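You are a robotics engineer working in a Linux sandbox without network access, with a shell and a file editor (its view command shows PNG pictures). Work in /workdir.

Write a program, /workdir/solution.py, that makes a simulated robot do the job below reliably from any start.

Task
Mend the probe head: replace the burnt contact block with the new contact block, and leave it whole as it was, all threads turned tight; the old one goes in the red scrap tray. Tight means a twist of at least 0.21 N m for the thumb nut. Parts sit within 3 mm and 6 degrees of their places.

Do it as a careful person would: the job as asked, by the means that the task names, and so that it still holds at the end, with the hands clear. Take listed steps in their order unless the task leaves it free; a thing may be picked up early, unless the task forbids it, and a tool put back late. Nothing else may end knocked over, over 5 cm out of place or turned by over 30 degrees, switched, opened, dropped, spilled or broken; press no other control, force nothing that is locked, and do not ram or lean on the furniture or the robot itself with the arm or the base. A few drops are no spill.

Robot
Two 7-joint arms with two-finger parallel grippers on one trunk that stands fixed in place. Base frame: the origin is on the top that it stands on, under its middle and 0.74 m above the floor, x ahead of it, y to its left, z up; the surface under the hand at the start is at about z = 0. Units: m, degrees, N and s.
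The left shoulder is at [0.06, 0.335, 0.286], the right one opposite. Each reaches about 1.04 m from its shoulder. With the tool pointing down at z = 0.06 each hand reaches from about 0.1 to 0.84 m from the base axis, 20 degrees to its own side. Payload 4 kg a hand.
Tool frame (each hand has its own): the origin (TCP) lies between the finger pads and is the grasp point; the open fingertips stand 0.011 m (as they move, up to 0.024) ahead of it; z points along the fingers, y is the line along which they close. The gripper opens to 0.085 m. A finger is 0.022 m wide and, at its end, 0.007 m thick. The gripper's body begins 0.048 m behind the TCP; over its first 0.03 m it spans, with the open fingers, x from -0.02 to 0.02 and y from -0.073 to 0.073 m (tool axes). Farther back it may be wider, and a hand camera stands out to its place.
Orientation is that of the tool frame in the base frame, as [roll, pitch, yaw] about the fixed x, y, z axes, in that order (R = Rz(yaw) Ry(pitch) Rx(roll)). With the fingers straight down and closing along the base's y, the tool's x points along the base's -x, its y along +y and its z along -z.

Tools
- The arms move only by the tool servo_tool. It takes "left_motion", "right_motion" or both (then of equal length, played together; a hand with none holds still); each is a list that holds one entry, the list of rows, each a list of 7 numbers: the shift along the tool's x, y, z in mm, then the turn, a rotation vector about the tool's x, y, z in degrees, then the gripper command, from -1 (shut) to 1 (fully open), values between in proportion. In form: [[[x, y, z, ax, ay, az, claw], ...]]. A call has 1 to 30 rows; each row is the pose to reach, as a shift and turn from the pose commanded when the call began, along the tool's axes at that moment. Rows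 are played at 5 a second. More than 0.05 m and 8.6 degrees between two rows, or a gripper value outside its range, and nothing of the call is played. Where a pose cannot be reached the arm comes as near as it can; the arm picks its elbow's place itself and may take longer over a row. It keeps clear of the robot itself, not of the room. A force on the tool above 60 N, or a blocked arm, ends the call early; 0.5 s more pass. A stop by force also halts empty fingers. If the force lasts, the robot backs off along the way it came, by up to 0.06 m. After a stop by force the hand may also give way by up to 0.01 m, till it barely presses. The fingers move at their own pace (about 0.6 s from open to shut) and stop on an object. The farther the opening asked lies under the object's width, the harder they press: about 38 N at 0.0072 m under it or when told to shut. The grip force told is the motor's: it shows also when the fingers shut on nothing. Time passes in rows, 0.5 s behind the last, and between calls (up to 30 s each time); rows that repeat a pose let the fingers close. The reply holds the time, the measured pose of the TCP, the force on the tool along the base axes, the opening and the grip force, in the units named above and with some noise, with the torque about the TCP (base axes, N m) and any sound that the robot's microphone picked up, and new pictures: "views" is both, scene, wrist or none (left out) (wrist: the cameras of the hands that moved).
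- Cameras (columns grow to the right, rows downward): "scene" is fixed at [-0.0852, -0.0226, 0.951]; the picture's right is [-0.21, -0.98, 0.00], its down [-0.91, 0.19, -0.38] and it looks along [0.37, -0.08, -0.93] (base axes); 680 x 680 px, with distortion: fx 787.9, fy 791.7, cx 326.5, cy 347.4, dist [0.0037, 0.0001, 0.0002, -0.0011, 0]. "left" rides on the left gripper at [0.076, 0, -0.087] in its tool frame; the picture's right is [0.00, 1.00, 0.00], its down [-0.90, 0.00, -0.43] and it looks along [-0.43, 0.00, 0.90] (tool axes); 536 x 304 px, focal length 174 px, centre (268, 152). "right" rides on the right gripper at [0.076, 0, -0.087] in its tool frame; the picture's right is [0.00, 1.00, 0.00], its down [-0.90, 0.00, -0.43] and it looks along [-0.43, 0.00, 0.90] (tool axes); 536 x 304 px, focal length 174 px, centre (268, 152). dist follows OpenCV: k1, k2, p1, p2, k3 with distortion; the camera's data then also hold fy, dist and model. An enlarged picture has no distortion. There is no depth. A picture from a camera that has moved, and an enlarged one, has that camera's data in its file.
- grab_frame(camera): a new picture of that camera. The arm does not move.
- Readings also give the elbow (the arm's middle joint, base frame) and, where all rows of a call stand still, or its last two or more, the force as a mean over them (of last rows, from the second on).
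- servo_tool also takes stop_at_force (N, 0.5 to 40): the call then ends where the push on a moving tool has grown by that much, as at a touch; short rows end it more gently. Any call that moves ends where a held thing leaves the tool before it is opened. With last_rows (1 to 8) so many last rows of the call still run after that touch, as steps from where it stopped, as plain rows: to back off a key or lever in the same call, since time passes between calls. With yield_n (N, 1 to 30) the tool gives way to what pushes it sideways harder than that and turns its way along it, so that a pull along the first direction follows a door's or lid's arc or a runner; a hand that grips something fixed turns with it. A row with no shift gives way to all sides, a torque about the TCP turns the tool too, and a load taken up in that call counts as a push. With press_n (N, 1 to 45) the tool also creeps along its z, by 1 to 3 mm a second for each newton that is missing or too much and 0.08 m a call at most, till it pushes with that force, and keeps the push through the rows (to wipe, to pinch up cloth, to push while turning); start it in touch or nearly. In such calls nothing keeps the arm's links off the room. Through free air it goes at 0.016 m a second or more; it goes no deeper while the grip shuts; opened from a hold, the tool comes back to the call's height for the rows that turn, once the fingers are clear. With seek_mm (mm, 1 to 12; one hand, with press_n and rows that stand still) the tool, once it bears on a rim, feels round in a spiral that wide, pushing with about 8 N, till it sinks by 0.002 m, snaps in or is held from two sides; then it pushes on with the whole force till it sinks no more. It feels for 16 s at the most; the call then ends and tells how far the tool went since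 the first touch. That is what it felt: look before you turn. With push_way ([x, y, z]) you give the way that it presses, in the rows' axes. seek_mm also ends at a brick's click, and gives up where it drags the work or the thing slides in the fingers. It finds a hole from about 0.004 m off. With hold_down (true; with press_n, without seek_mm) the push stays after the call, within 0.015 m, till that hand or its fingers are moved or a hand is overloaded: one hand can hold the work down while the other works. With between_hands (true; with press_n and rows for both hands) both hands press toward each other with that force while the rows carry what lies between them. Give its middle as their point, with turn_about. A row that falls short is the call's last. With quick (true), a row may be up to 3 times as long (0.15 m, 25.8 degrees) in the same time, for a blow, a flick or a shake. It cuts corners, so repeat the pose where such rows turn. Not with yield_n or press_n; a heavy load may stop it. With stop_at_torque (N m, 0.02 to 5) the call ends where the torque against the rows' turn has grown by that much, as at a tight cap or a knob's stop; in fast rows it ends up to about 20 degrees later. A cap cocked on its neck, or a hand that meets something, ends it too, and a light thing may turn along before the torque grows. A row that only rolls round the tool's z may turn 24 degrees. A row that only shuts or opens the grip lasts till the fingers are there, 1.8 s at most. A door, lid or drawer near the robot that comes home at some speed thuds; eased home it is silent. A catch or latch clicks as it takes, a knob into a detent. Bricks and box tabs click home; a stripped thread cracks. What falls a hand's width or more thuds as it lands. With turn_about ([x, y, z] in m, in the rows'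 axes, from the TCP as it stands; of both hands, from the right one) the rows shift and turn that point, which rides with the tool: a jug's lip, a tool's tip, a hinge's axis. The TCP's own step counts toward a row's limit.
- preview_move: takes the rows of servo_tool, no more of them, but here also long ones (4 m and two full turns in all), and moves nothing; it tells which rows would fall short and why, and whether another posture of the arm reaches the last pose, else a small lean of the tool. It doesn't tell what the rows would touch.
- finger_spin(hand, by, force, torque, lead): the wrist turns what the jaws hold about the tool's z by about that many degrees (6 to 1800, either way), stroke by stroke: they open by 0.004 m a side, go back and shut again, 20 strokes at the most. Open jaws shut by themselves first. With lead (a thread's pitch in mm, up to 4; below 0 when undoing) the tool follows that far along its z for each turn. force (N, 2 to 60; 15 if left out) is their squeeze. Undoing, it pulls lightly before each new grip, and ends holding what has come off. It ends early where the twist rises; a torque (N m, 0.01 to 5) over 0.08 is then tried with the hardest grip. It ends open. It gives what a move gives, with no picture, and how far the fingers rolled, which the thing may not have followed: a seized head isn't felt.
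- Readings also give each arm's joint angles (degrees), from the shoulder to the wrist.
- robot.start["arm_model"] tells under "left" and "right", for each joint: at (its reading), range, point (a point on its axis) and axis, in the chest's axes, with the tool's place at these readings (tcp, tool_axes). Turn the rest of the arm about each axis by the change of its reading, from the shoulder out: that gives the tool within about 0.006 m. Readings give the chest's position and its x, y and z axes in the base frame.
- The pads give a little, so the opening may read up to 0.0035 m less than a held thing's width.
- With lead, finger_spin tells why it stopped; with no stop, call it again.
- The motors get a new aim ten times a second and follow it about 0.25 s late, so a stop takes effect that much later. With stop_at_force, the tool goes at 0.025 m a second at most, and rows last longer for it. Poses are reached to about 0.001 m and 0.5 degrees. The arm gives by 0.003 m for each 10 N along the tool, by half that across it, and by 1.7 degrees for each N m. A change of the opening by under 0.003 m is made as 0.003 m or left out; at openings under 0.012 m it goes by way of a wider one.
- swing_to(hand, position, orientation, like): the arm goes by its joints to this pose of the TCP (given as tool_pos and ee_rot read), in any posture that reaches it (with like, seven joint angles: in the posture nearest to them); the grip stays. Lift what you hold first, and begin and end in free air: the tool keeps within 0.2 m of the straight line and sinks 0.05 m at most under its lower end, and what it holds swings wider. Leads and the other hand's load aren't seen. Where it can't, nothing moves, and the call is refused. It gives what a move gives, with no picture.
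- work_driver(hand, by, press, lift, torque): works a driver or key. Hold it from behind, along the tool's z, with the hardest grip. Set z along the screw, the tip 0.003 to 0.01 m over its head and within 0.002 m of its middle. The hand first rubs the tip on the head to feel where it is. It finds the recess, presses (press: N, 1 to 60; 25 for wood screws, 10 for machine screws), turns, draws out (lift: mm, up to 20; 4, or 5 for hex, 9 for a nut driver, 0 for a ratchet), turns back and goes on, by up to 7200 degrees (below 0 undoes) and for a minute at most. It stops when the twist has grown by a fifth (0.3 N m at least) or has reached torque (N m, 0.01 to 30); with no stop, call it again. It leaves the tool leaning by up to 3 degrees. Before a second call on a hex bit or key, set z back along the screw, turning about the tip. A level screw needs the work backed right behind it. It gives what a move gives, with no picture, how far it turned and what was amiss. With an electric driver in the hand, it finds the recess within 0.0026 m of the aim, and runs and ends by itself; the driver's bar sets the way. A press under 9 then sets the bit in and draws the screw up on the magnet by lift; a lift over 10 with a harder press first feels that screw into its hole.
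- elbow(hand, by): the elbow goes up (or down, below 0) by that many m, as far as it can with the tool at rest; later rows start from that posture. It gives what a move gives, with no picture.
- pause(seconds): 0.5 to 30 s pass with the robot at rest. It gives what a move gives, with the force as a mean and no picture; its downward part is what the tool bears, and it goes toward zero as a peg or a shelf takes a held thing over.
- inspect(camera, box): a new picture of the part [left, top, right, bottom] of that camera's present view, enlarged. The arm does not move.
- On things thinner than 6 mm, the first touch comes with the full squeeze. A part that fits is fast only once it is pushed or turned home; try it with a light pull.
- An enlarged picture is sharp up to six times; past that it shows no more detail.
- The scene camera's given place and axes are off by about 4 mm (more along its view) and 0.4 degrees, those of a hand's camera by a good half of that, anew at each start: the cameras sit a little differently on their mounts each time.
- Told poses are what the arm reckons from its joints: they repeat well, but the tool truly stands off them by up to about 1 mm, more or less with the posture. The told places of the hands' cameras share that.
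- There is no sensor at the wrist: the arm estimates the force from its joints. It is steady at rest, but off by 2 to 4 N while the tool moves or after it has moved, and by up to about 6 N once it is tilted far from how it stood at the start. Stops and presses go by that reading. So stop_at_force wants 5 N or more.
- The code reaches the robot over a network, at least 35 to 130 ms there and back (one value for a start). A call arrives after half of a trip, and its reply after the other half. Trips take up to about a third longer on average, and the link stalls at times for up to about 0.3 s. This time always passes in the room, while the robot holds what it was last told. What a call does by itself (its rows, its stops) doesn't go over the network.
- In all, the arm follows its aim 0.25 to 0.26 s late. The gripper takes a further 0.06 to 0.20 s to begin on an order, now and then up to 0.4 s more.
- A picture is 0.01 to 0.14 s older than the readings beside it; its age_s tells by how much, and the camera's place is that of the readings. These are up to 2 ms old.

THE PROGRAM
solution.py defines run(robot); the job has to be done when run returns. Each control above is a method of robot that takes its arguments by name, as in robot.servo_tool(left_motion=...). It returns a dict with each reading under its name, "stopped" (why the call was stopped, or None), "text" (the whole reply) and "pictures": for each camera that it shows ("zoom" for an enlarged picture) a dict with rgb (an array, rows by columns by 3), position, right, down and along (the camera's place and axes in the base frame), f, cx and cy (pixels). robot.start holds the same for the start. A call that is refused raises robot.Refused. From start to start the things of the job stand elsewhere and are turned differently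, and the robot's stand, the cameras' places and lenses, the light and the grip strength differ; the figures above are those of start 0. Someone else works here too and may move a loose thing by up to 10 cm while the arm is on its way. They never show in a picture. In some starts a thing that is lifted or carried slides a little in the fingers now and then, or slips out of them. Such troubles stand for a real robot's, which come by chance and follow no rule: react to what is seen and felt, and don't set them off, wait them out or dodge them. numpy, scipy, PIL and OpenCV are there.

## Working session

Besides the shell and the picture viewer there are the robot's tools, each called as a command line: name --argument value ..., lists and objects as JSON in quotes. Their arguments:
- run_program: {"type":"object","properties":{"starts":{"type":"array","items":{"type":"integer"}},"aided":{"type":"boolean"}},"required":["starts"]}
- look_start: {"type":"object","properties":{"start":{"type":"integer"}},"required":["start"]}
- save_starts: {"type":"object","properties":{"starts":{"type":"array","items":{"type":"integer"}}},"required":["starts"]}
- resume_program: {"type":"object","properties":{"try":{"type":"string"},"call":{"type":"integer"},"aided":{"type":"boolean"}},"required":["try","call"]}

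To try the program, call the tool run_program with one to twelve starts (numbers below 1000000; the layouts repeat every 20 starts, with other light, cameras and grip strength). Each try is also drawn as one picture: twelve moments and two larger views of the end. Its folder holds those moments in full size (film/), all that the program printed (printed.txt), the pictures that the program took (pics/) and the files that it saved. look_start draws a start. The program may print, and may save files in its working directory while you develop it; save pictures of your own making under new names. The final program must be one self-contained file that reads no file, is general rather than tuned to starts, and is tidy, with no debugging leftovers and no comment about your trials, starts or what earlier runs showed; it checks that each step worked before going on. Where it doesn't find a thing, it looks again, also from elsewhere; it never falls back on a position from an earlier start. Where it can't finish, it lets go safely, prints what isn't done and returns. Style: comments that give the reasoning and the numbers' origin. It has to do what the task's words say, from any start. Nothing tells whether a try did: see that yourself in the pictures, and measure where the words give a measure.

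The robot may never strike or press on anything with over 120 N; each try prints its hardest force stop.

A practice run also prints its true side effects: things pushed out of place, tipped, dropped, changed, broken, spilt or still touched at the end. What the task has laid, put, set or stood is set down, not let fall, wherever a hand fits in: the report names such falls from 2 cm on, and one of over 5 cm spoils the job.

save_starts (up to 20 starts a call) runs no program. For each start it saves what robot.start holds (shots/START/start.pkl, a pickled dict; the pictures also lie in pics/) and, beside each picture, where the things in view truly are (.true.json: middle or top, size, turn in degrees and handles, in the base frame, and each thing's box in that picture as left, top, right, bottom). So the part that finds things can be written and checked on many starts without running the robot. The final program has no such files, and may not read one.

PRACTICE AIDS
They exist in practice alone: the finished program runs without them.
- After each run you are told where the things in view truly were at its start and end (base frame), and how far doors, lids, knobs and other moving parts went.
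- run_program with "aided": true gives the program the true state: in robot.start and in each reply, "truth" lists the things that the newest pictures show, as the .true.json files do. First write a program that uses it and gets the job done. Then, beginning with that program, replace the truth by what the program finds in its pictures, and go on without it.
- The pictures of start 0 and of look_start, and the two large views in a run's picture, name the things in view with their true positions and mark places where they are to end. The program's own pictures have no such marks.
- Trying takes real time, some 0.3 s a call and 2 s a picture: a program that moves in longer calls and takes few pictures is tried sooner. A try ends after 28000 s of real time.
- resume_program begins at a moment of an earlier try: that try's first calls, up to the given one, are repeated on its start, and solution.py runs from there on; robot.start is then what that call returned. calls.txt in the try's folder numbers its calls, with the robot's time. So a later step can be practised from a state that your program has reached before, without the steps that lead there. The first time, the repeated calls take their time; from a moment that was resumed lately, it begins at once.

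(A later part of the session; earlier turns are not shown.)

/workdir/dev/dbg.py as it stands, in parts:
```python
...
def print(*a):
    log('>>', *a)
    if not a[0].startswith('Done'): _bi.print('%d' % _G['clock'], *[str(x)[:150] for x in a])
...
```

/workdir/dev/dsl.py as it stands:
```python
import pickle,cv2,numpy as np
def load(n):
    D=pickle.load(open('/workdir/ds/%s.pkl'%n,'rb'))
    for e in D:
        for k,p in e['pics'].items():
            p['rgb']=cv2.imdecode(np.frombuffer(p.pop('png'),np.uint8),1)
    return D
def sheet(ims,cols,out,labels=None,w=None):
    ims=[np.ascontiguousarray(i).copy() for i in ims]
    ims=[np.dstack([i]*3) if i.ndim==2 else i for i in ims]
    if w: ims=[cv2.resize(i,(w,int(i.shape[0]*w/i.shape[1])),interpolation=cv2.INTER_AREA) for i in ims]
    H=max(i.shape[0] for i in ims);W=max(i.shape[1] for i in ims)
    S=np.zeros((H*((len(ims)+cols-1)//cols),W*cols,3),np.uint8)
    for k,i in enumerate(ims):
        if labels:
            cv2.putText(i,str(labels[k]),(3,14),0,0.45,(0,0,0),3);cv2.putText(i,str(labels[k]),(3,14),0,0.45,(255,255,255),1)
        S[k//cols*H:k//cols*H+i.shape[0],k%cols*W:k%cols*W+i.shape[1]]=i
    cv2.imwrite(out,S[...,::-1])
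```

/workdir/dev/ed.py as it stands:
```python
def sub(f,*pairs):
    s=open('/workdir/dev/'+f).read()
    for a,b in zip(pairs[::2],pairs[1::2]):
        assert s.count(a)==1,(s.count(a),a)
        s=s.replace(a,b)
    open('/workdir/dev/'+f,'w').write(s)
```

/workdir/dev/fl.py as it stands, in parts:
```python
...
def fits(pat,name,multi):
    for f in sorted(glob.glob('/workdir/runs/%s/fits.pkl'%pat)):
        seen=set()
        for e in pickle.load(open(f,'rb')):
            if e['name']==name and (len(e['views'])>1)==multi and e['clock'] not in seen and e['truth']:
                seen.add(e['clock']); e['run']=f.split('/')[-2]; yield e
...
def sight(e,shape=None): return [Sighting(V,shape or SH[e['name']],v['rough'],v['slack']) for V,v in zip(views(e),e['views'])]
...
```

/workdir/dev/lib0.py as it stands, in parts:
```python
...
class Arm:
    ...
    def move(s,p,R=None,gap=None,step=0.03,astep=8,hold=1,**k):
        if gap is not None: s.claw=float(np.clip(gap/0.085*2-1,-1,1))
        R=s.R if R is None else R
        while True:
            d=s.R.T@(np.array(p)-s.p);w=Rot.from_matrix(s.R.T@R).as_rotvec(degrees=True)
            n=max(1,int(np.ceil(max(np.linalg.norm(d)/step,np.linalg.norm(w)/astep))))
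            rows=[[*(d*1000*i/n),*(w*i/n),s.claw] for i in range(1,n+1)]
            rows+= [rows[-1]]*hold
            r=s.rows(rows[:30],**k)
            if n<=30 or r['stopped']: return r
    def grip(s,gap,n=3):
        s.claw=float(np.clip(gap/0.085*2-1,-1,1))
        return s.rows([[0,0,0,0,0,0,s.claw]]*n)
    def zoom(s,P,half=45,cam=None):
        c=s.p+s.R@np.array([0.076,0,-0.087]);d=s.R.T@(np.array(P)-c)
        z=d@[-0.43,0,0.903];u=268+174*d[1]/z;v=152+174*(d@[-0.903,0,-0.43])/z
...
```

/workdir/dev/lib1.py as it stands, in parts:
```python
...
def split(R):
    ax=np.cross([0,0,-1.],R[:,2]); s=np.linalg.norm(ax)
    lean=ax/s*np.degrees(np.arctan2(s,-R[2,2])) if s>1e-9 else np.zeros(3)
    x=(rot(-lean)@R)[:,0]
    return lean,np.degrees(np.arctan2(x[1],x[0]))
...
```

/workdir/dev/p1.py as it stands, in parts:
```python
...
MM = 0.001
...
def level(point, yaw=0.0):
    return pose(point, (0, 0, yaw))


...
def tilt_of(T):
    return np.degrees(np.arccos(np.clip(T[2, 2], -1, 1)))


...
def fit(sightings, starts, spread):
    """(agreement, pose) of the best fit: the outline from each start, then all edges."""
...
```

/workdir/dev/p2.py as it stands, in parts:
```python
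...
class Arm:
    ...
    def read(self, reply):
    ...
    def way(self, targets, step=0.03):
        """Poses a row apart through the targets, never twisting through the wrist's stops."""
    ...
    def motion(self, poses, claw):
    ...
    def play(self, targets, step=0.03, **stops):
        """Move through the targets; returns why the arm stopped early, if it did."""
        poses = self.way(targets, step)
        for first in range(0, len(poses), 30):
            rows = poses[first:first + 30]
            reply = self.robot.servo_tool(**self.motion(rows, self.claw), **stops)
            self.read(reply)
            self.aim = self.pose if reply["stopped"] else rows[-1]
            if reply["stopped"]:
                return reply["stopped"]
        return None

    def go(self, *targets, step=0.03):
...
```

```bash
cd /workdir/dev && cat > t10.py <<'E'
from fl import *
import sys
for name in ('new contact block','clamp plate','thumb nut'):
  for e in list(fits(sys.argv[1],name,False)):
    S=sight(e); t=e['truth']; R=e['tool'][:3,:3]; o='%s %s %4d t%d'%(name[:5],e['run'][2:],e['clock'],t['tilt'])
    for sp in ((3,3,6,5,5,10),(.3,.3,.3,.3,.3,1),(.1,.1,.1,.1,.1,1),(.1,.1,1,.1,.1,1)):
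        q,T=fit(S,[e['start']@level((0,0,0),y) for y in (0,10,-10)],sp)
        o+='| %.2f %s t%.1f'%(q,np.round((T[:3,3]-t['centre'])@R/MM,1),tilt_of(T))
    print(o)
E
python t10.py '01[89]*' | head -50
```

```text
new c 8_start10  537 t0| 0.73 [-0.2  0.7 -2. ] t1.7| 0.72 [-1.   0.5 -0. ] t0.4| 0.64 [-0.7  0.5 -0. ] t0.1| 0.64 [-0.5  0.6 -0.5] t0.1
new c 8_start10  538 t1| 0.72 [-0.5 -0.2 -1.1] t1.1| 0.72 [-0.1 -0.  -1.9] t0.0| 0.73 [-0.   0.2 -1.9] t0.1| 0.73 [ 0.   0.2 -2.1] t0.1
new c 8_start3  618 t0| 0.66 [ 0.4  0.7 -0.2] t1.4| 0.66 [0.2 0.7 0.4] t0.1| 0.61 [0.4 0.7 0.4] t0.1| 0.66 [ 0.6  0.7 -0.1] t0.1
new c 8_start3  620 t1| 0.70 [ 1.   1.  -2.3] t1.7| 0.70 [ 0.6  0.8 -1.3] t0.1| 0.70 [ 0.6  0.8 -1.2] t0.2| 0.70 [ 0.8  0.8 -1.6] t0.2
new c 9_start11  572 t0| 0.67 [ 0.3 -0.3 -1.4] t1.2| 0.66 [ 0.1 -0.2 -0.4] t0.1| 0.50 [ 0.4  0.1 -0.1] t0.1| 0.63 [ 0.5  0.  -1.3] t0.2
new c 9_start11  574 t1| 0.66 [ 0.8 -0.8 -1.4] t0.7| 0.65 [ 0.4 -0.9 -0.7] t0.3| 0.65 [ 0.3 -1.2 -0.7] t0.3| 0.65 [ 0.1 -1.2 -0. ] t0.3
new c 9_start13  558 t0| 0.63 [ 0.1 -0.1 -1.4] t0.6| 0.63 [-0.3  0.  -0.4] t0.1| 0.63 [-0.2  0.  -0.4] t0.2| 0.63 [-0.1 -0.  -0.6] t0.2
new c 9_start13  560 t1| 0.66 [-0.1  0.5 -1.9] t0.4| 0.66 [-0.1  0.5 -1.7] t0.1| 0.67 [ 0.   0.4 -1.6] t0.1| 0.66 [ 0.2  0.4 -2.3] t0.1
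new c 9_start15  561 t0| 0.67 [ 0.2  0.4 -1.7] t1.6| 0.67 [-0.4  0.7 -0. ] t0.3| 0.63 [-0.2  0.8  0.1] t0.2| 0.64 [-0.   0.8 -0.8] t0.2
new c 9_start15  563 t1| 0.65 [-0.3  0.3 -1.7] t0.4| 0.65 [-0.3  0.2 -1.8] t0.3| 0.65 [-0.3  0.1 -1.8] t0.3| 0.65 [-0.3  0.1 -1.7] t0.3
new c 9_start16  606 t0| 0.63 [ 0.  -0.1 -1.4] t1.1| 0.64 [-0.1 -0.1 -0.9] t0.5| 0.64 [ 0.  -0.1 -0.9] t0.3| 0.64 [ 0.  -0.1 -0.9] t0.2
new c 9_start16  607 t1| 0.68 [-0.6 -0.1 -1.2] t0.2| 0.68 [-0.8 -0.2 -0.9] t0.2| 0.68 [-0.8 -0.3 -0.8] t0.2| 0.68 [-0.7 -0.3 -1. ] t0.2
new c 9_start17  632 t0| 0.73 [ 1.5 -0.2 -2.5] t2.0| 0.73 [ 0.7  0.1 -0.3] t0.3| 0.47 [ 1.2  0.2 -0.1] t0.1| 0.67 [ 1.3  0.2 -1.3] t0.1
new c 9_start17  634 t2| 0.73 [ 0.4  0.3 -1.2] t1.1| 0.74 [ 0.9  0.1 -2.2] t0.2| 0.74 [ 0.9 -0.2 -2.3] t0.2| 0.74 [ 0.7 -0.2 -1.7] t0.2
new c 9_start2  605 t1| 0.70 [ 0.8 -0.4 -0.5] t0.9| 0.70 [ 0.4 -0.5  0.4] t0.4| 0.70 [ 0.4 -0.6  0.5] t0.4| 0.70 [ 0.4 -0.6  0.5] t0.4
new c 9_start2  606 t1| 0.66 [ 0.4  0.  -2. ] t2.2| 0.65 [ 0.1  0.1 -1.1] t0.1| 0.65 [ 0.1  0.2 -1.1] t0.1| 0.65 [ 0.1  0.2 -1.2] t0.1
new c 9_start2  611 t3| 0.71 [ 0.4 -0.8 -1.5] t2.3| 0.71 [ 0.8 -0.7 -2.4] t0.1| 0.70 [ 0.6 -0.6 -2.5] t0.1| 0.71 [ 0.4 -0.6 -1.6] t0.1
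new c 9_start4  564 t0| 0.66 [-0.1  0.1 -1.2] t0.7| 0.42 [-0.2  0.2 -4.3] t0.4| 0.42 [-0.3  0.2 -4.3] t0.3| 0.67 [-0.2  0.2 -0.5] t0.3
new c 9_start4  565 t1| 0.64 [ 0.2  0.1 -0.9] t0.4| 0.65 [ 0.1  0.1 -0.5] t0.3| 0.65 [ 0.1  0.  -0.5] t0.3| 0.65 [ 0.2  0.  -0.7] t0.3
new c 9_start6  561 t0| 0.65 [-0.5  0.5 -0.9] t1.2| 0.66 [-1.   0.4  0.3] t0.3| 0.57 [-0.6  0.5  0.4] t0.2| 0.63 [-0.4  0.5 -0.4] t0.1
new c 9_start6  563 t1| 0.66 [-0.2  0.  -1.9] t0.8| 0.66 [-0.4  0.1 -1.4] t0.2| 0.66 [-0.4  0.3 -1.3] t0.2| 0.66 [-0.4  0.3 -1.4] t0.2
new c 9_start7  561 t0| 0.68 [ 0.1 -0.9 -3.1] t1.4| 0.67 [-1.4 -0.5  0.2] t0.2| 0.45 [-0.7 -0.4  0.4] t0.3| 0.67 [-0.7 -0.4 -0.9] t0.3
new c 9_start7  562 t2| 0.67 [-0.1  0.5 -2.3] t0.9| 0.68 [ 0.3  0.3 -3.3] t0.1| 0.67 [ 0.3 -0.1 -3.4] t0.0| 0.67 [ 0.3 -0.1 -3.3] t0.0
new c 9_start7  567 t2| 0.71 [-0.2  0.1 -1. ] t1.5| 0.71 [ 0.1  0.2 -1.6] t0.3| 0.71 [ 0.1  0.3 -1.7] t0.3| 0.71 [-0.   0.3 -1.3] t0.3
new c 9_start8  572 t0| 0.66 [-0.6 -0.3 -1.1] t1.0| 0.65 [-1.  -0.4 -0.1] t0.1| 0.45 [-0.4 -0.4  0.2] t0.1| 0.65 [-0.4 -0.3 -1.2] t0.1
new c 9_start8  573 t1| 0.68 [ 0.4 -0.8 -1.3] t0.6| 0.67 [ 0.2 -0.7 -0.8] t0.3| 0.67 [ 0.1 -0.7 -0.8] t0.3| 0.67 [-0.1 -0.7 -0.3] t0.4
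new c 9_start9  552 t0| 0.69 [ 0.3  0.1 -1.1] t0.7| 0.69 [ 0.2  0.2 -0.6] t0.1| 0.64 [ 0.3  0.2 -0.6] t0.1| 0.65 [ 0.6  0.2 -1.3] t0.2
new c 9_start9  554 t1| 0.66 [ 0.4  0.6 -1.6] t0.7| 0.67 [ 0.1  0.5 -0.8] t0.1| 0.67 [ 0.   0.5 -0.8] t0.1| 0.66 [-0.1  0.5 -0.3] t0.2
clamp 8_start10  571 t0| 0.77 [-1.1 -0.  -1.1] t0.4| 0.78 [-0.8  0.   0. ] t0.4| 0.72 [-0.7  0.2  0.5] t0.2| 0.77 [-0.7  0.2 -0.3] t0.2
clamp 8_start10  572 t3| 0.81 [-1.7  0.1  0.3] t3.1| 0.81 [-1.5  0.1  0.2] t0.4| 0.82 [-1.4  0.   0.2] t0.4| 0.81 [-1.4  0.   0.1] t0.4
clamp 8_start3  653 t0| 0.78 [-0.2  0.6 -1. ] t1.3| 0.73 [-0.3  0.7  0.1] t0.3| 0.72 [-0.5  0.8  0. ] t0.2| 0.72 [-0.5  0.8  0.3] t0.2
clamp 8_start3  654 t1| 0.77 [ 0.   0.8 -1.2] t0.5| 0.75 [-0.   1.  -1.1] t0.1| 0.71 [-0.4  1.  -1. ] t0.1| 0.72 [-0.3  1.  -1.2] t0.1
clamp 9_start11  606 t0| 0.81 [-0.  -0.2 -0. ] t0.3| 0.79 [ 0.1 -0.3 -0.5] t0.1| 0.79 [ 0.3 -0.3 -0.5] t0.2| 0.79 [ 0.3 -0.3 -0.7] t0.2
clamp 9_start11  608 t0| 0.79 [ 0.1 -1.3 -2. ] t1.9| 0.72 [-0.3 -1.2  0. ] t0.3| 0.70 [-0.6 -1.3  0.2] t0.3| 0.70 [-0.6 -1.3  0.3] t0.3
clamp 9_start13  592 t0| 0.83 [-0.3  0.1 -0.7] t0.2| 0.82 [-0.3  0.1 -0.3] t0.3| 0.64 [ 0.3 -0.2  0.4] t0.1| 0.77 [ 0.2 -0.1 -1.2] t0.1
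clamp 9_start13  593 t0| 0.80 [-0.1  0.7 -1.5] t0.9| 0.78 [-0.2  0.8 -0.5] t0.1| 0.79 [-0.2  0.7 -0.2] t0.2| 0.77 [-0.2  0.7 -0.5] t0.1
clamp 9_start15  595 t1| 0.82 [ 0.1  0.1 -0.9] t0.8| 0.79 [-0.   0.3 -0.3] t0.3| 0.73 [-0.4  0.4 -0.1] t0.2| 0.69 [-0.4  0.5 -0. ] t0.2
clamp 9_start15  596 t0| 0.77 [ 0.2 -0.  -1.4] t0.4| 0.79 [-0.  -0.2 -0.7] t0.0| 0.76 [-0.  -0.1 -0.5] t0.2| 0.78 [-0.  -0.1 -0.9] t0.2
clamp 9_start16  639 t0| 0.80 [-0.3 -0.  -1.2] t1.0| 0.77 [-0.7 -0.1 -0.2] t0.3| 0.75 [-0.8 -0.3  0.2] t0.2| 0.78 [-0.8 -0.2 -0.6] t0.2
clamp 9_start16  640 t1| 0.81 [ 0.5 -0.3 -2.6] t2.4| 0.77 [ 0.2  0.1 -1. ] t0.6| 0.73 [ 0.2  0.3 -1.2] t0.2| 0.74 [ 0.2  0.3 -0.4] t0.2
clamp 9_start2  648 t0| 0.80 [ 0.7 -0.9 -0.9] t0.7| 0.78 [ 1.2 -0.9 -1. ] t0.3| 0.77 [ 1.3 -0.8 -0.9] t0.2| 0.79 [ 1.4 -0.8 -1.3] t0.2
clamp 9_start2  649 t0| 0.80 [ 0.6 -0.1 -1.5] t1.3| 0.77 [0.2 0.1 0. ] t0.0| 0.76 [0.1 0.2 0.1] t0.1| 0.76 [0.1 0.1 0.1] t0.0
clamp 9_start2  675 t5| 0.79 [ 0.1 -0.3 -0.3] t4.4| 0.75 [ 0.3 -0.2 -0.8] t0.3| 0.73 [ 0.4 -0.  -0.8] t0.2| 0.72 [ 0.4 -0.  -0.8] t0.2
clamp 9_start2  676 t1| 0.83 [ 0.5  0.3 -0.4] t0.4| 0.83 [ 0.4  0.2 -0.3] t0.0| 0.80 [ 0.2  0.1 -0. ] t0.1| 0.80 [ 0.2  0.1 -0.2] t0.1
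clamp 9_start2  702 t4| 0.81 [-0.  -0.  -0.6] t3.0| 0.76 [ 0.3 -0.1 -1.5] t0.2| 0.75 [ 0.3 -0.1 -1.6] t0.2| 0.76 [ 0.3 -0.  -1. ] t0.2
clamp 9_start2  703 t1| 0.84 [ 0.4 -0.5  0.1] t0.8| 0.85 [ 0.3 -0.5  0.4] t0.1| 0.82 [ 0.1 -0.4  0.6] t0.1| 0.82 [ 0.1 -0.4  0.5] t0.1
clamp 9_start4  597 t0| 0.80 [-0.5 -0.6 -0.8] t0.6| 0.78 [-0.3 -0.4 -0.4] t0.0| 0.75 [-0.2 -0.2 -0.2] t0.2| 0.78 [-0.2 -0.3 -0.3] t0.2
clamp 9_start4  598 t1| 0.74 [-0.7  0.  -1.8] t1.1| 0.72 [-1.  -0.1 -0.4] t0.3| 0.72 [-1.2 -0.  -0.3] t0.2| 0.74 [-1.1 -0.  -0.6] t0.2
clamp 9_start6  595 t0| 0.77 [ 0.5  0.2 -1.3] t3.5| 0.76 [ 0.2  0.2 -0.2] t0.1| 0.68 [0.5 0.4 0.3] t0.1| 0.77 [ 0.5  0.4 -0.7] t0.1
clamp 9_start6  596 t1| 0.80 [ 0.   0.1 -1.3] t1.5| 0.76 [-0.3 -0.  -0.9] t0.2| 0.75 [-0.4 -0.3 -0.9] t0.3| 0.77 [-0.4 -0.3 -1. ] t0.3Exception ignored on flushing sys.stdout:
BrokenPipeError: [Errno 32] Broken pipe
```

```bash
cd /workdir && for f in runs/01[89]_start*/log.txt; do echo "== $f"; grep -B3 ">>  " $f | grep -v "fit[12]\|^--\|elbow" | cut -c1-210 | head -24; done 2>/dev/null | grep -v "start0" | sed -n 1,140p | grep -v preview
```

```text
== runs/018_start10/log.txt
 446.9 closed 0.0401 [-0.2 -0.5  0.4] fz 0.2
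 448.7 servo_tool ["right joints allow a turn about the tool's z of: [240.0, -190.0]"] [46.1, -22.7]
 452.0 servo_tool ["right joints allow a turn about the tool's z of: [230.0, -250.0]", 'stopped in row 12 (right hand): the held thing left the tool; the commanded pose is now the measured one'] [46.1, -19.6]
 452.0 >>   stopped in row 12 (right hand): the held thing left the tool; the commanded pose is now the measured one
 453.0 servo_tool ["right joints allow a turn about the tool's z of: [230.0, -250.0]"] [46.1, -19.6]
 453.0 >>   the clamp plate has slipped
== runs/018_start3/log.txt
 483.9 closed 0.04 [ 0.1 -0.2 -0. ] fz 1.2
 485.7 servo_tool ["right joints allow a turn about the tool's z of: [240.0, -190.0]"] [-23.2, -13.7]
 487.6 servo_tool ["right joints allow a turn about the tool's z of: [230.0, -230.0]", 'stopped in row 6 (right hand): the held thing left the tool; the commanded pose is now the measured one'] [-23.2, -10.5]
 487.6 >>   stopped in row 6 (right hand): the held thing left the tool; the commanded pose is now the measured one
 500.8 servo_tool ["right joints allow a turn about the tool's z of: [250.0, -210.0]"] [-23.1, -16.7]
 500.8 still clamp plate True
 504.0 servo_tool ["right joints allow a turn about the tool's z of: [250.0, -210.0]", "stopped in row 13 (right hand): the force on the tool changed by as much as was asked; the commanded pose now lies on the 
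 504.0 >>   the fingers met something above the clamp plate
 514.5 servo_tool ["right joints allow a turn about the tool's z of: [250.0, -210.0]"] [-23.1, -16.6]
 514.5 still clamp plate True
 517.9 servo_tool ["right joints allow a turn about the tool's z of: [250.0, -210.0]", "stopped in row 13 (right hand): the force on the tool changed by as much as was asked; the commanded pose now lies on the 
 517.9 >>   the fingers met something above the clamp plate
  53.7 servo_tool ["left hand out of reach, approached as far as the arm can: row 21 (row 21: the arm would meet the robot's body; short by 0.007 m and 8.0 degrees)"] [32.8, 32.4]
  54.4 servo_tool ["left hand out of reach, approached as far as the arm can: row 1 (row 1: the arm would meet the robot's body; short by 0.008 m and 8.0 degrees)"] [32.8, 32.4]
  54.4 >>   the left hand fell short
  55.8 servo_tool ["left hand out of reach, approached as far as the arm can: row 2 (row 2: the arm would meet the robot's body; short by 0.006 m and 8.0 degrees)"] [32.8, 32.4]
  56.5 servo_tool ["left hand out of reach, approached as far as the arm can: row 1 (row 1: the arm would meet the robot's body; short by 0.008 m and 8.0 degrees)"] [32.8, 32.5]
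  56.5 >>   the left hand fell short
  57.9 servo_tool ["left hand out of reach, approached as far as the arm can: row 2 (row 2: the arm would meet the robot's body; short by 0.006 m and 8.0 degrees)"] [32.8, 32.4]
  58.6 servo_tool ["left hand out of reach, approached as far as the arm can: row 1 (row 1: the arm would meet the robot's body; short by 0.008 m and 8.0 degrees)"] [32.8, 32.4]
  58.6 >>   the left hand fell short
  59.7 servo_tool ["left hand out of reach, approached as far as the arm can: row 1 (row 1: the arm would meet the robot's body; short by 0.006 m and 8.0 degrees)"] [32.8, 32.4]
  60.5 servo_tool ["left hand out of reach, approached as far as the arm can: row 1 (row 1: the arm would meet the robot's body; short by 0.008 m and 8.0 degrees)"] [32.8, 32.4]
  60.5 >>   the left hand fell short
  61.6 servo_tool ["left hand out of reach, approached as far as the arm can: row 1 (row 1: the arm would meet the robot's body; short by 0.006 m and 8.0 degrees)"] [32.8, 32.5]
  62.4 servo_tool ["left hand out of reach, approached as far as the arm can: row 1 (row 1: the arm would meet the robot's body; short by 0.008 m and 8.0 degrees)"] [32.8, 32.4]
  62.4 >>   the left hand fell short
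  63.5 servo_tool ["left hand out of reach, approached as far as the arm can: row 1 (row 1: the arm would meet the robot's body; short by 0.006 m and 8.0 degrees)"] [32.8, 32.4]
  64.3 servo_tool ["left hand out of reach, approached as far as the arm can: row 1 (row 1: the arm would meet the robot's body; short by 0.008 m and 8.0 degrees)"] [32.8, 32.4]
  64.3 >>   the left hand fell short
== runs/019_start11/log.txt
== runs/019_start13/log.txt
== runs/019_start15/log.txt
 614.4 PICK first thumb nut w 0.027 tilt 0 sq True [185.8  50.6  25.5] y35.4 t180.0 twist -36 gap 0.045 hold [ 0.   0.  17.5] y15.0 t180.0
 619.3 still first thumb nut True
 625.5 >>   the jaws missed the first thumb nut
== runs/019_start16/log.txt
 462.8 still clamp plate True
 466.6 closed 0.04 F 36.6 [0.5 0.  0.3] fz 0.7
 468.1 servo_tool ['stopped in row 6 (left hand): the held thing left the tool; the commanded pose is now the measured one'] [27.7, 25.6]
 468.1 >>   stopped in row 6 (left hand): the held thing left the tool; the commanded pose is now the measured one
 480.4 still clamp plate True
 484.7 closed 0.04 F 36.5 [ 0.  -0.3 -0.5] fz 1.2
 488.3 servo_tool ['stopped in row 5 (left hand): the held thing left the tool; the commanded pose is now the measured one'] [31.5, 25.6]
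 488.3 >>   stopped in row 5 (left hand): the held thing left the tool; the commanded pose is now the measured one
== runs/019_start17/log.txt
 566.8 PICK new block w 0.016 tilt 0 sq True [ 570.3 -108.5   45.1] y28.0 t180.0 twist 69 gap 0.034 hold [ 0.  -0.  22.5] y-0.0 t180.0
 574.7 still new block False
 574.7 >>   the new block has been moved
 645.1 >> Done: fit the new block
 652.0 >>   the left hand cannot get at the clamp plate
== runs/019_start2/log.txt
 475.5 PICK clamp plate w 0.04 tilt 0 sq True [274.5 142.4  60.1] y105.1 t175.6 twist 38 gap 0.058 hold [ 0.  -0.  19.8] y-0.0 t180.0
 480.3 still clamp plate True
 487.1 >>   the jaws missed the clamp plate
 882.5 still second thumb nut True
 887.8 closed 0.0256 F 44.6 [ 0.   0.1 -0.3] fz -0.9
 890.2 servo_tool ['stopped in row 10 (right hand): the held thing left the tool; the commanded pose is now the measured one'] [46.7, 20.5]
 890.2 >>   stopped in row 10 (right hand): the held thing left the tool; the commanded pose is now the measured one
== runs/019_start4/log.txt
== runs/019_start6/log.txt
== runs/019_start7/log.txt
 577.1 >> Done: fit the new block
 584.3 >>   the right hand cannot get at the clamp plate
 607.0 >>   the left hand cannot get at the clamp plate
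 630.5 PICK clamp plate w 0.04 tilt 0 sq True [116.2 119.1  24.5] y83.7 t174.4 twist 0 gap 0.058 hold [ 0.  -0.  19.8] y-0.0 t180.0
 634.0 still clamp plate True
 641.4 >>   the jaws missed the clamp plate
 647.7 PICK clamp plate w 0.04 tilt 0 sq True [105.5 120.   30.1] y83.1 t173.6 twist -1 gap 0.058 hold [ 0.  -0.  19.8] y-0.0 t180.0
 651.3 still clamp plate True
 657.6 >>   the jaws missed the clamp plate
== runs/019_start8/log.txt
 620.5 PICK clamp plate w 0.04 tilt 0 sq True [446.9  77.   60.8] y13.4 t175.2 twist 46 gap 0.058 hold [ 0.   0.  19.8] y180.0 t180.0
 625.2 still clamp plate True
 631.0 >>   the jaws missed the clamp plate
== runs/019_start9/log.txt
 571.9 PICK clamp plate w 0.04 tilt 0 sq True [110.  118.1  28.1] y84.2 t175.3 twist 0 gap 0.058 hold [ 0.  -0.  19.8] y-0.0 t180.0
 575.6 still clamp plate True
 582.7 >>   the jaws missed the clamp plate
```

```bash
cd /workdir && for s in 2 8 16; do grep -h "TWIST" runs/019_start$s/log.txt | cut -c1-260; echo; done; grep -h "closed" runs/019_start2/log.txt | awk '{print $3}' | tr '\n' ' '; cat runs/019_start2/printed.txt | tail -20; ls runs/019_start2
```

```text
1191.9 TWIST secon False 276/-13 276/-4 276/1 276/-9 276/13 276/4 276/4 276/-11 276/-5 276/-15 276/-8 276/0 276/4 276/17 276/15 276/-6 276/-7 276/-9 276/-2 276/-8 276/-13 276/-4 276/0 276/-20 276/-18 260/-6 260/-13 260/-6 260/-11 260/-11
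1238.8 TWIST first False 260/-2 260/-4 260/-12 260/3 260/-2 260/0 260/8 260/4 260/8 260/0 260/-8 260/-2 260/-8 260/-7 260/0 260/8 260/-3 260/4 260/-2 260/-15 260/7 260/-7 260/2 260/12 260/11 260/4 260/8 260/7 260/5 260/5
1263.0 TWIST secon False 268/6 260/30 260/48 260/37 260/53 260/26 264/34 264/50 272/37
1297.5 TWIST first False 268/-30 260/2 260/10 260/-7 256/3 256/6 256/1 256/8 256/21 256/10 256/14 260/36 260/36 260/32 260/36 260/28 260/39 260/38 260/32 264/52 264/69 272/41
1312.8 TWIST secon True 268/-17 256/35 268/32
1329.3 TWIST first True 281/15 276/0 264/-25 260/36 264/31 272/37

 990.8 TWIST secon False 277/7 277/8 277/0 277/17 277/22 277/-4 277/0 277/14 277/9 277/14 277/12 277/19 277/12 277/10 277/5 277/11 277/10 277/19 277/20 277/-2 277/-1 277/13 277/13 277/19 277/6 274/4 270/0 258/0 258/14 258/2
1034.8 TWIST first False 277/-3 277/8 277/9 277/18 277/2 277/12 277/-2 277/-5 277/9 277/-18 277/-4 277/2 277/22 277/25 277/18 277/-3 277/10 277/11 277/9 277/27 277/12 277/24 277/27 277/16 277/26 277/20 277/14 277/15 277/18 277/-2
1055.4 TWIST secon True 274/13 258/14 258/41 258/40 258/53 262/69 274/43
1084.3 TWIST first False 258/24 258/43 258/22 258/27 258/32 258/17 258/37 258/35 258/26 258/29 258/21 258/36 258/21 258/44 258/51 258/51 258/38 262/73 274/29
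1096.6 TWIST secon True 270/40
1111.3 TWIST first True 258/51 258/59 262/36 262/79 274/50

 998.2 TWIST secon False 276/9 276/3 276/12 276/18 276/11 276/12 276/13 276/21 276/17 276/16 276/11 276/11 276/12 276/17 276/7 276/6 276/-1 276/3 276/2 276/14 276/12 276/8 276/11 276/14 276/10 276/5 276/7 276/9 276/1 276/10
1041.9 TWIST first False 276/19 276/18 276/18 276/16 276/8 276/11 276/16 276/12 276/11 276/15 276/18 276/14 276/14 276/11 276/15 276/13 276/15 276/22 276/15 276/18 276/30 276/31 276/31 272/20 260/32 260/39 260/35 260/33 256/30 256/43
1081.2 TWIST secon False 276/25 276/30 276/19 276/17 276/29 276/16 276/27 281/26 281/29 281/21 281/34 281/36 281/21 281/30 281/44 276/15 268/9 260/47 260/20 260/33 260/62 260/35 260/56 260/73 264/70 272/40
1099.2 TWIST first True 268/5 260/32 268/59 276/28
1111.6 TWIST secon True 272/10 260/36 264/58 276/39

0.0264 0.0276 0.0276 0.026 0.0276 0.0276 0.026 0.0276 0.0276 0.0256 0.026 0.0276 0.0281 0.026 0.0276 0.0276 0.026 0.0276 0.0276 0.026 0.04 0.0159 0.0159 0.04 0.0404 0.04 0.0281 0.026 0.0276 0.0276 0.026 0.0276 0.0276 0.0256 0.0281 0.026 0.026 0.026 0.0276 0.0276 0.026 0.0276 0.0276 0.026 0.0276 0.026 0.0276 0.0276 0.0276 0.0276 487   the jaws missed the clamp plate
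890   stopped in row 10 (right hand): the held thing left the tool; the commanded pose is now the measured one
clock 1377 calls 850 real 1127
calls.txt
film
film.png
fits.pkl
log.txt
printed.txt
sheet0.jpg
sheet1.jpg
sheet2.jpg
sheet3.jpg
sheet4.jpg
sheet5.jpg
solution.py
```

```bash
cd /workdir/dev && python - <<'E'
from ed import sub
sub('p2.py',
'''        return all(int(row) < len(poses) - 1 for row in re.findall(r"row (\\d+)", text))
''',
'''        short = re.search(r"row (\\d+(, \\d+)*)", text)
        return not short or int(short[1].split(",")[-1]) < len(poses) - 1
''',
'''        poses = self.way(targets, step)
        for first in range(0, len(poses), 30):
            rows = poses[first:first + 30]
            reply = self.robot.servo_tool(**self.motion(rows, self.claw), **stops)
            self.read(reply)
            self.aim = self.pose if reply["stopped"] else rows[-1]
            if reply["stopped"]:
                return reply["stopped"]
        return None
''',
'''        while True:
            poses = self.way(targets, step)
            rows, targets = poses[:30], poses[30:]
            reply = self.robot.servo_tool(**self.motion(rows, self.claw), **stops)
            self.read(reply)
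            cut_short = reply["stopped"] or "out of reach" in reply["text"]
            self.aim = self.pose if cut_short else rows[-1]
            if reply["stopped"] or not targets:
                return reply["stopped"]
            if cut_short:
                targets = targets[-1:] if len(poses) > 30 else targets
''') if 0 else None
E
grep -n "out of reach" ../runs/0*/log.txt | grep -v "elbow\|start0" | cut -c1-250 | head; grep -n "commanded" e*.py lib*.py | head
```

```text
../runs/019_start13/log.txt:164: 547.5 servo_tool ['left hand out of reach, approached as far as the arm can: row 5 (row 5: the arm would meet the other arm; short by 0.004 m and 2.0 degrees)'] [3.9, 31.5]
../runs/019_start17/log.txt:204: 657.1 servo_tool ['left hand out of reach, approached as far as the arm can: row 9 (row 9: joint 6 at its end (1 is at the shoulder); short by 0.027 m and 2.0 degrees)'] [9.1, -23.8]
../runs/019_start8/log.txt:132: 496.5 servo_tool ['left hand out of reach, approached as far as the arm can: row 5 (row 5: the arm would meet the other arm; short by 0.01 m and 0.0 degrees)'] [-48.2, 5.1]
```

```bash
cd /workdir && tail -8 runs/019_start17/calls.txt | cut -c1-400; grep -n "^ 54[5-9]\|^ 55[0-2]" runs/019_start13/log.txt | cut -c1-200; grep -n "^ 49[4-9]\|^ 50[0-2]" runs/019_start8/log.txt | cut -c1-200
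```

```text
400 650.1 s grab_frame
401 650.1 s inspect
402 652.0 s servo_tool
403 652.0 s grab_frame
404 652.1 s inspect
405 654.4 s servo_tool
406 657.1 s servo_tool
407 660.9 s servo_tool
164: 547.5 servo_tool ['left hand out of reach, approached as far as the arm can: row 5 (row 5: the arm would meet the other arm; short by 0.004 m and 2.0 degrees)'] [3.9, 31.5]
165: 548.5 still new block True
132: 496.5 servo_tool ['left hand out of reach, approached as far as the arm can: row 5 (row 5: the arm would meet the other arm; short by 0.01 m and 0.0 degrees)'] [-48.2, 5.1]
133: 500.1 elbow ['left hand out of reach, approached as far as the arm can: row 1'] [-85.1, 5.1]
134: 500.1 fit2 red scrap 0.64 [ 236.8 -182.9   13.3] y-20.4 t1.0 ERR [-0.2  1.1 -1.7] y-0.4 t0
```

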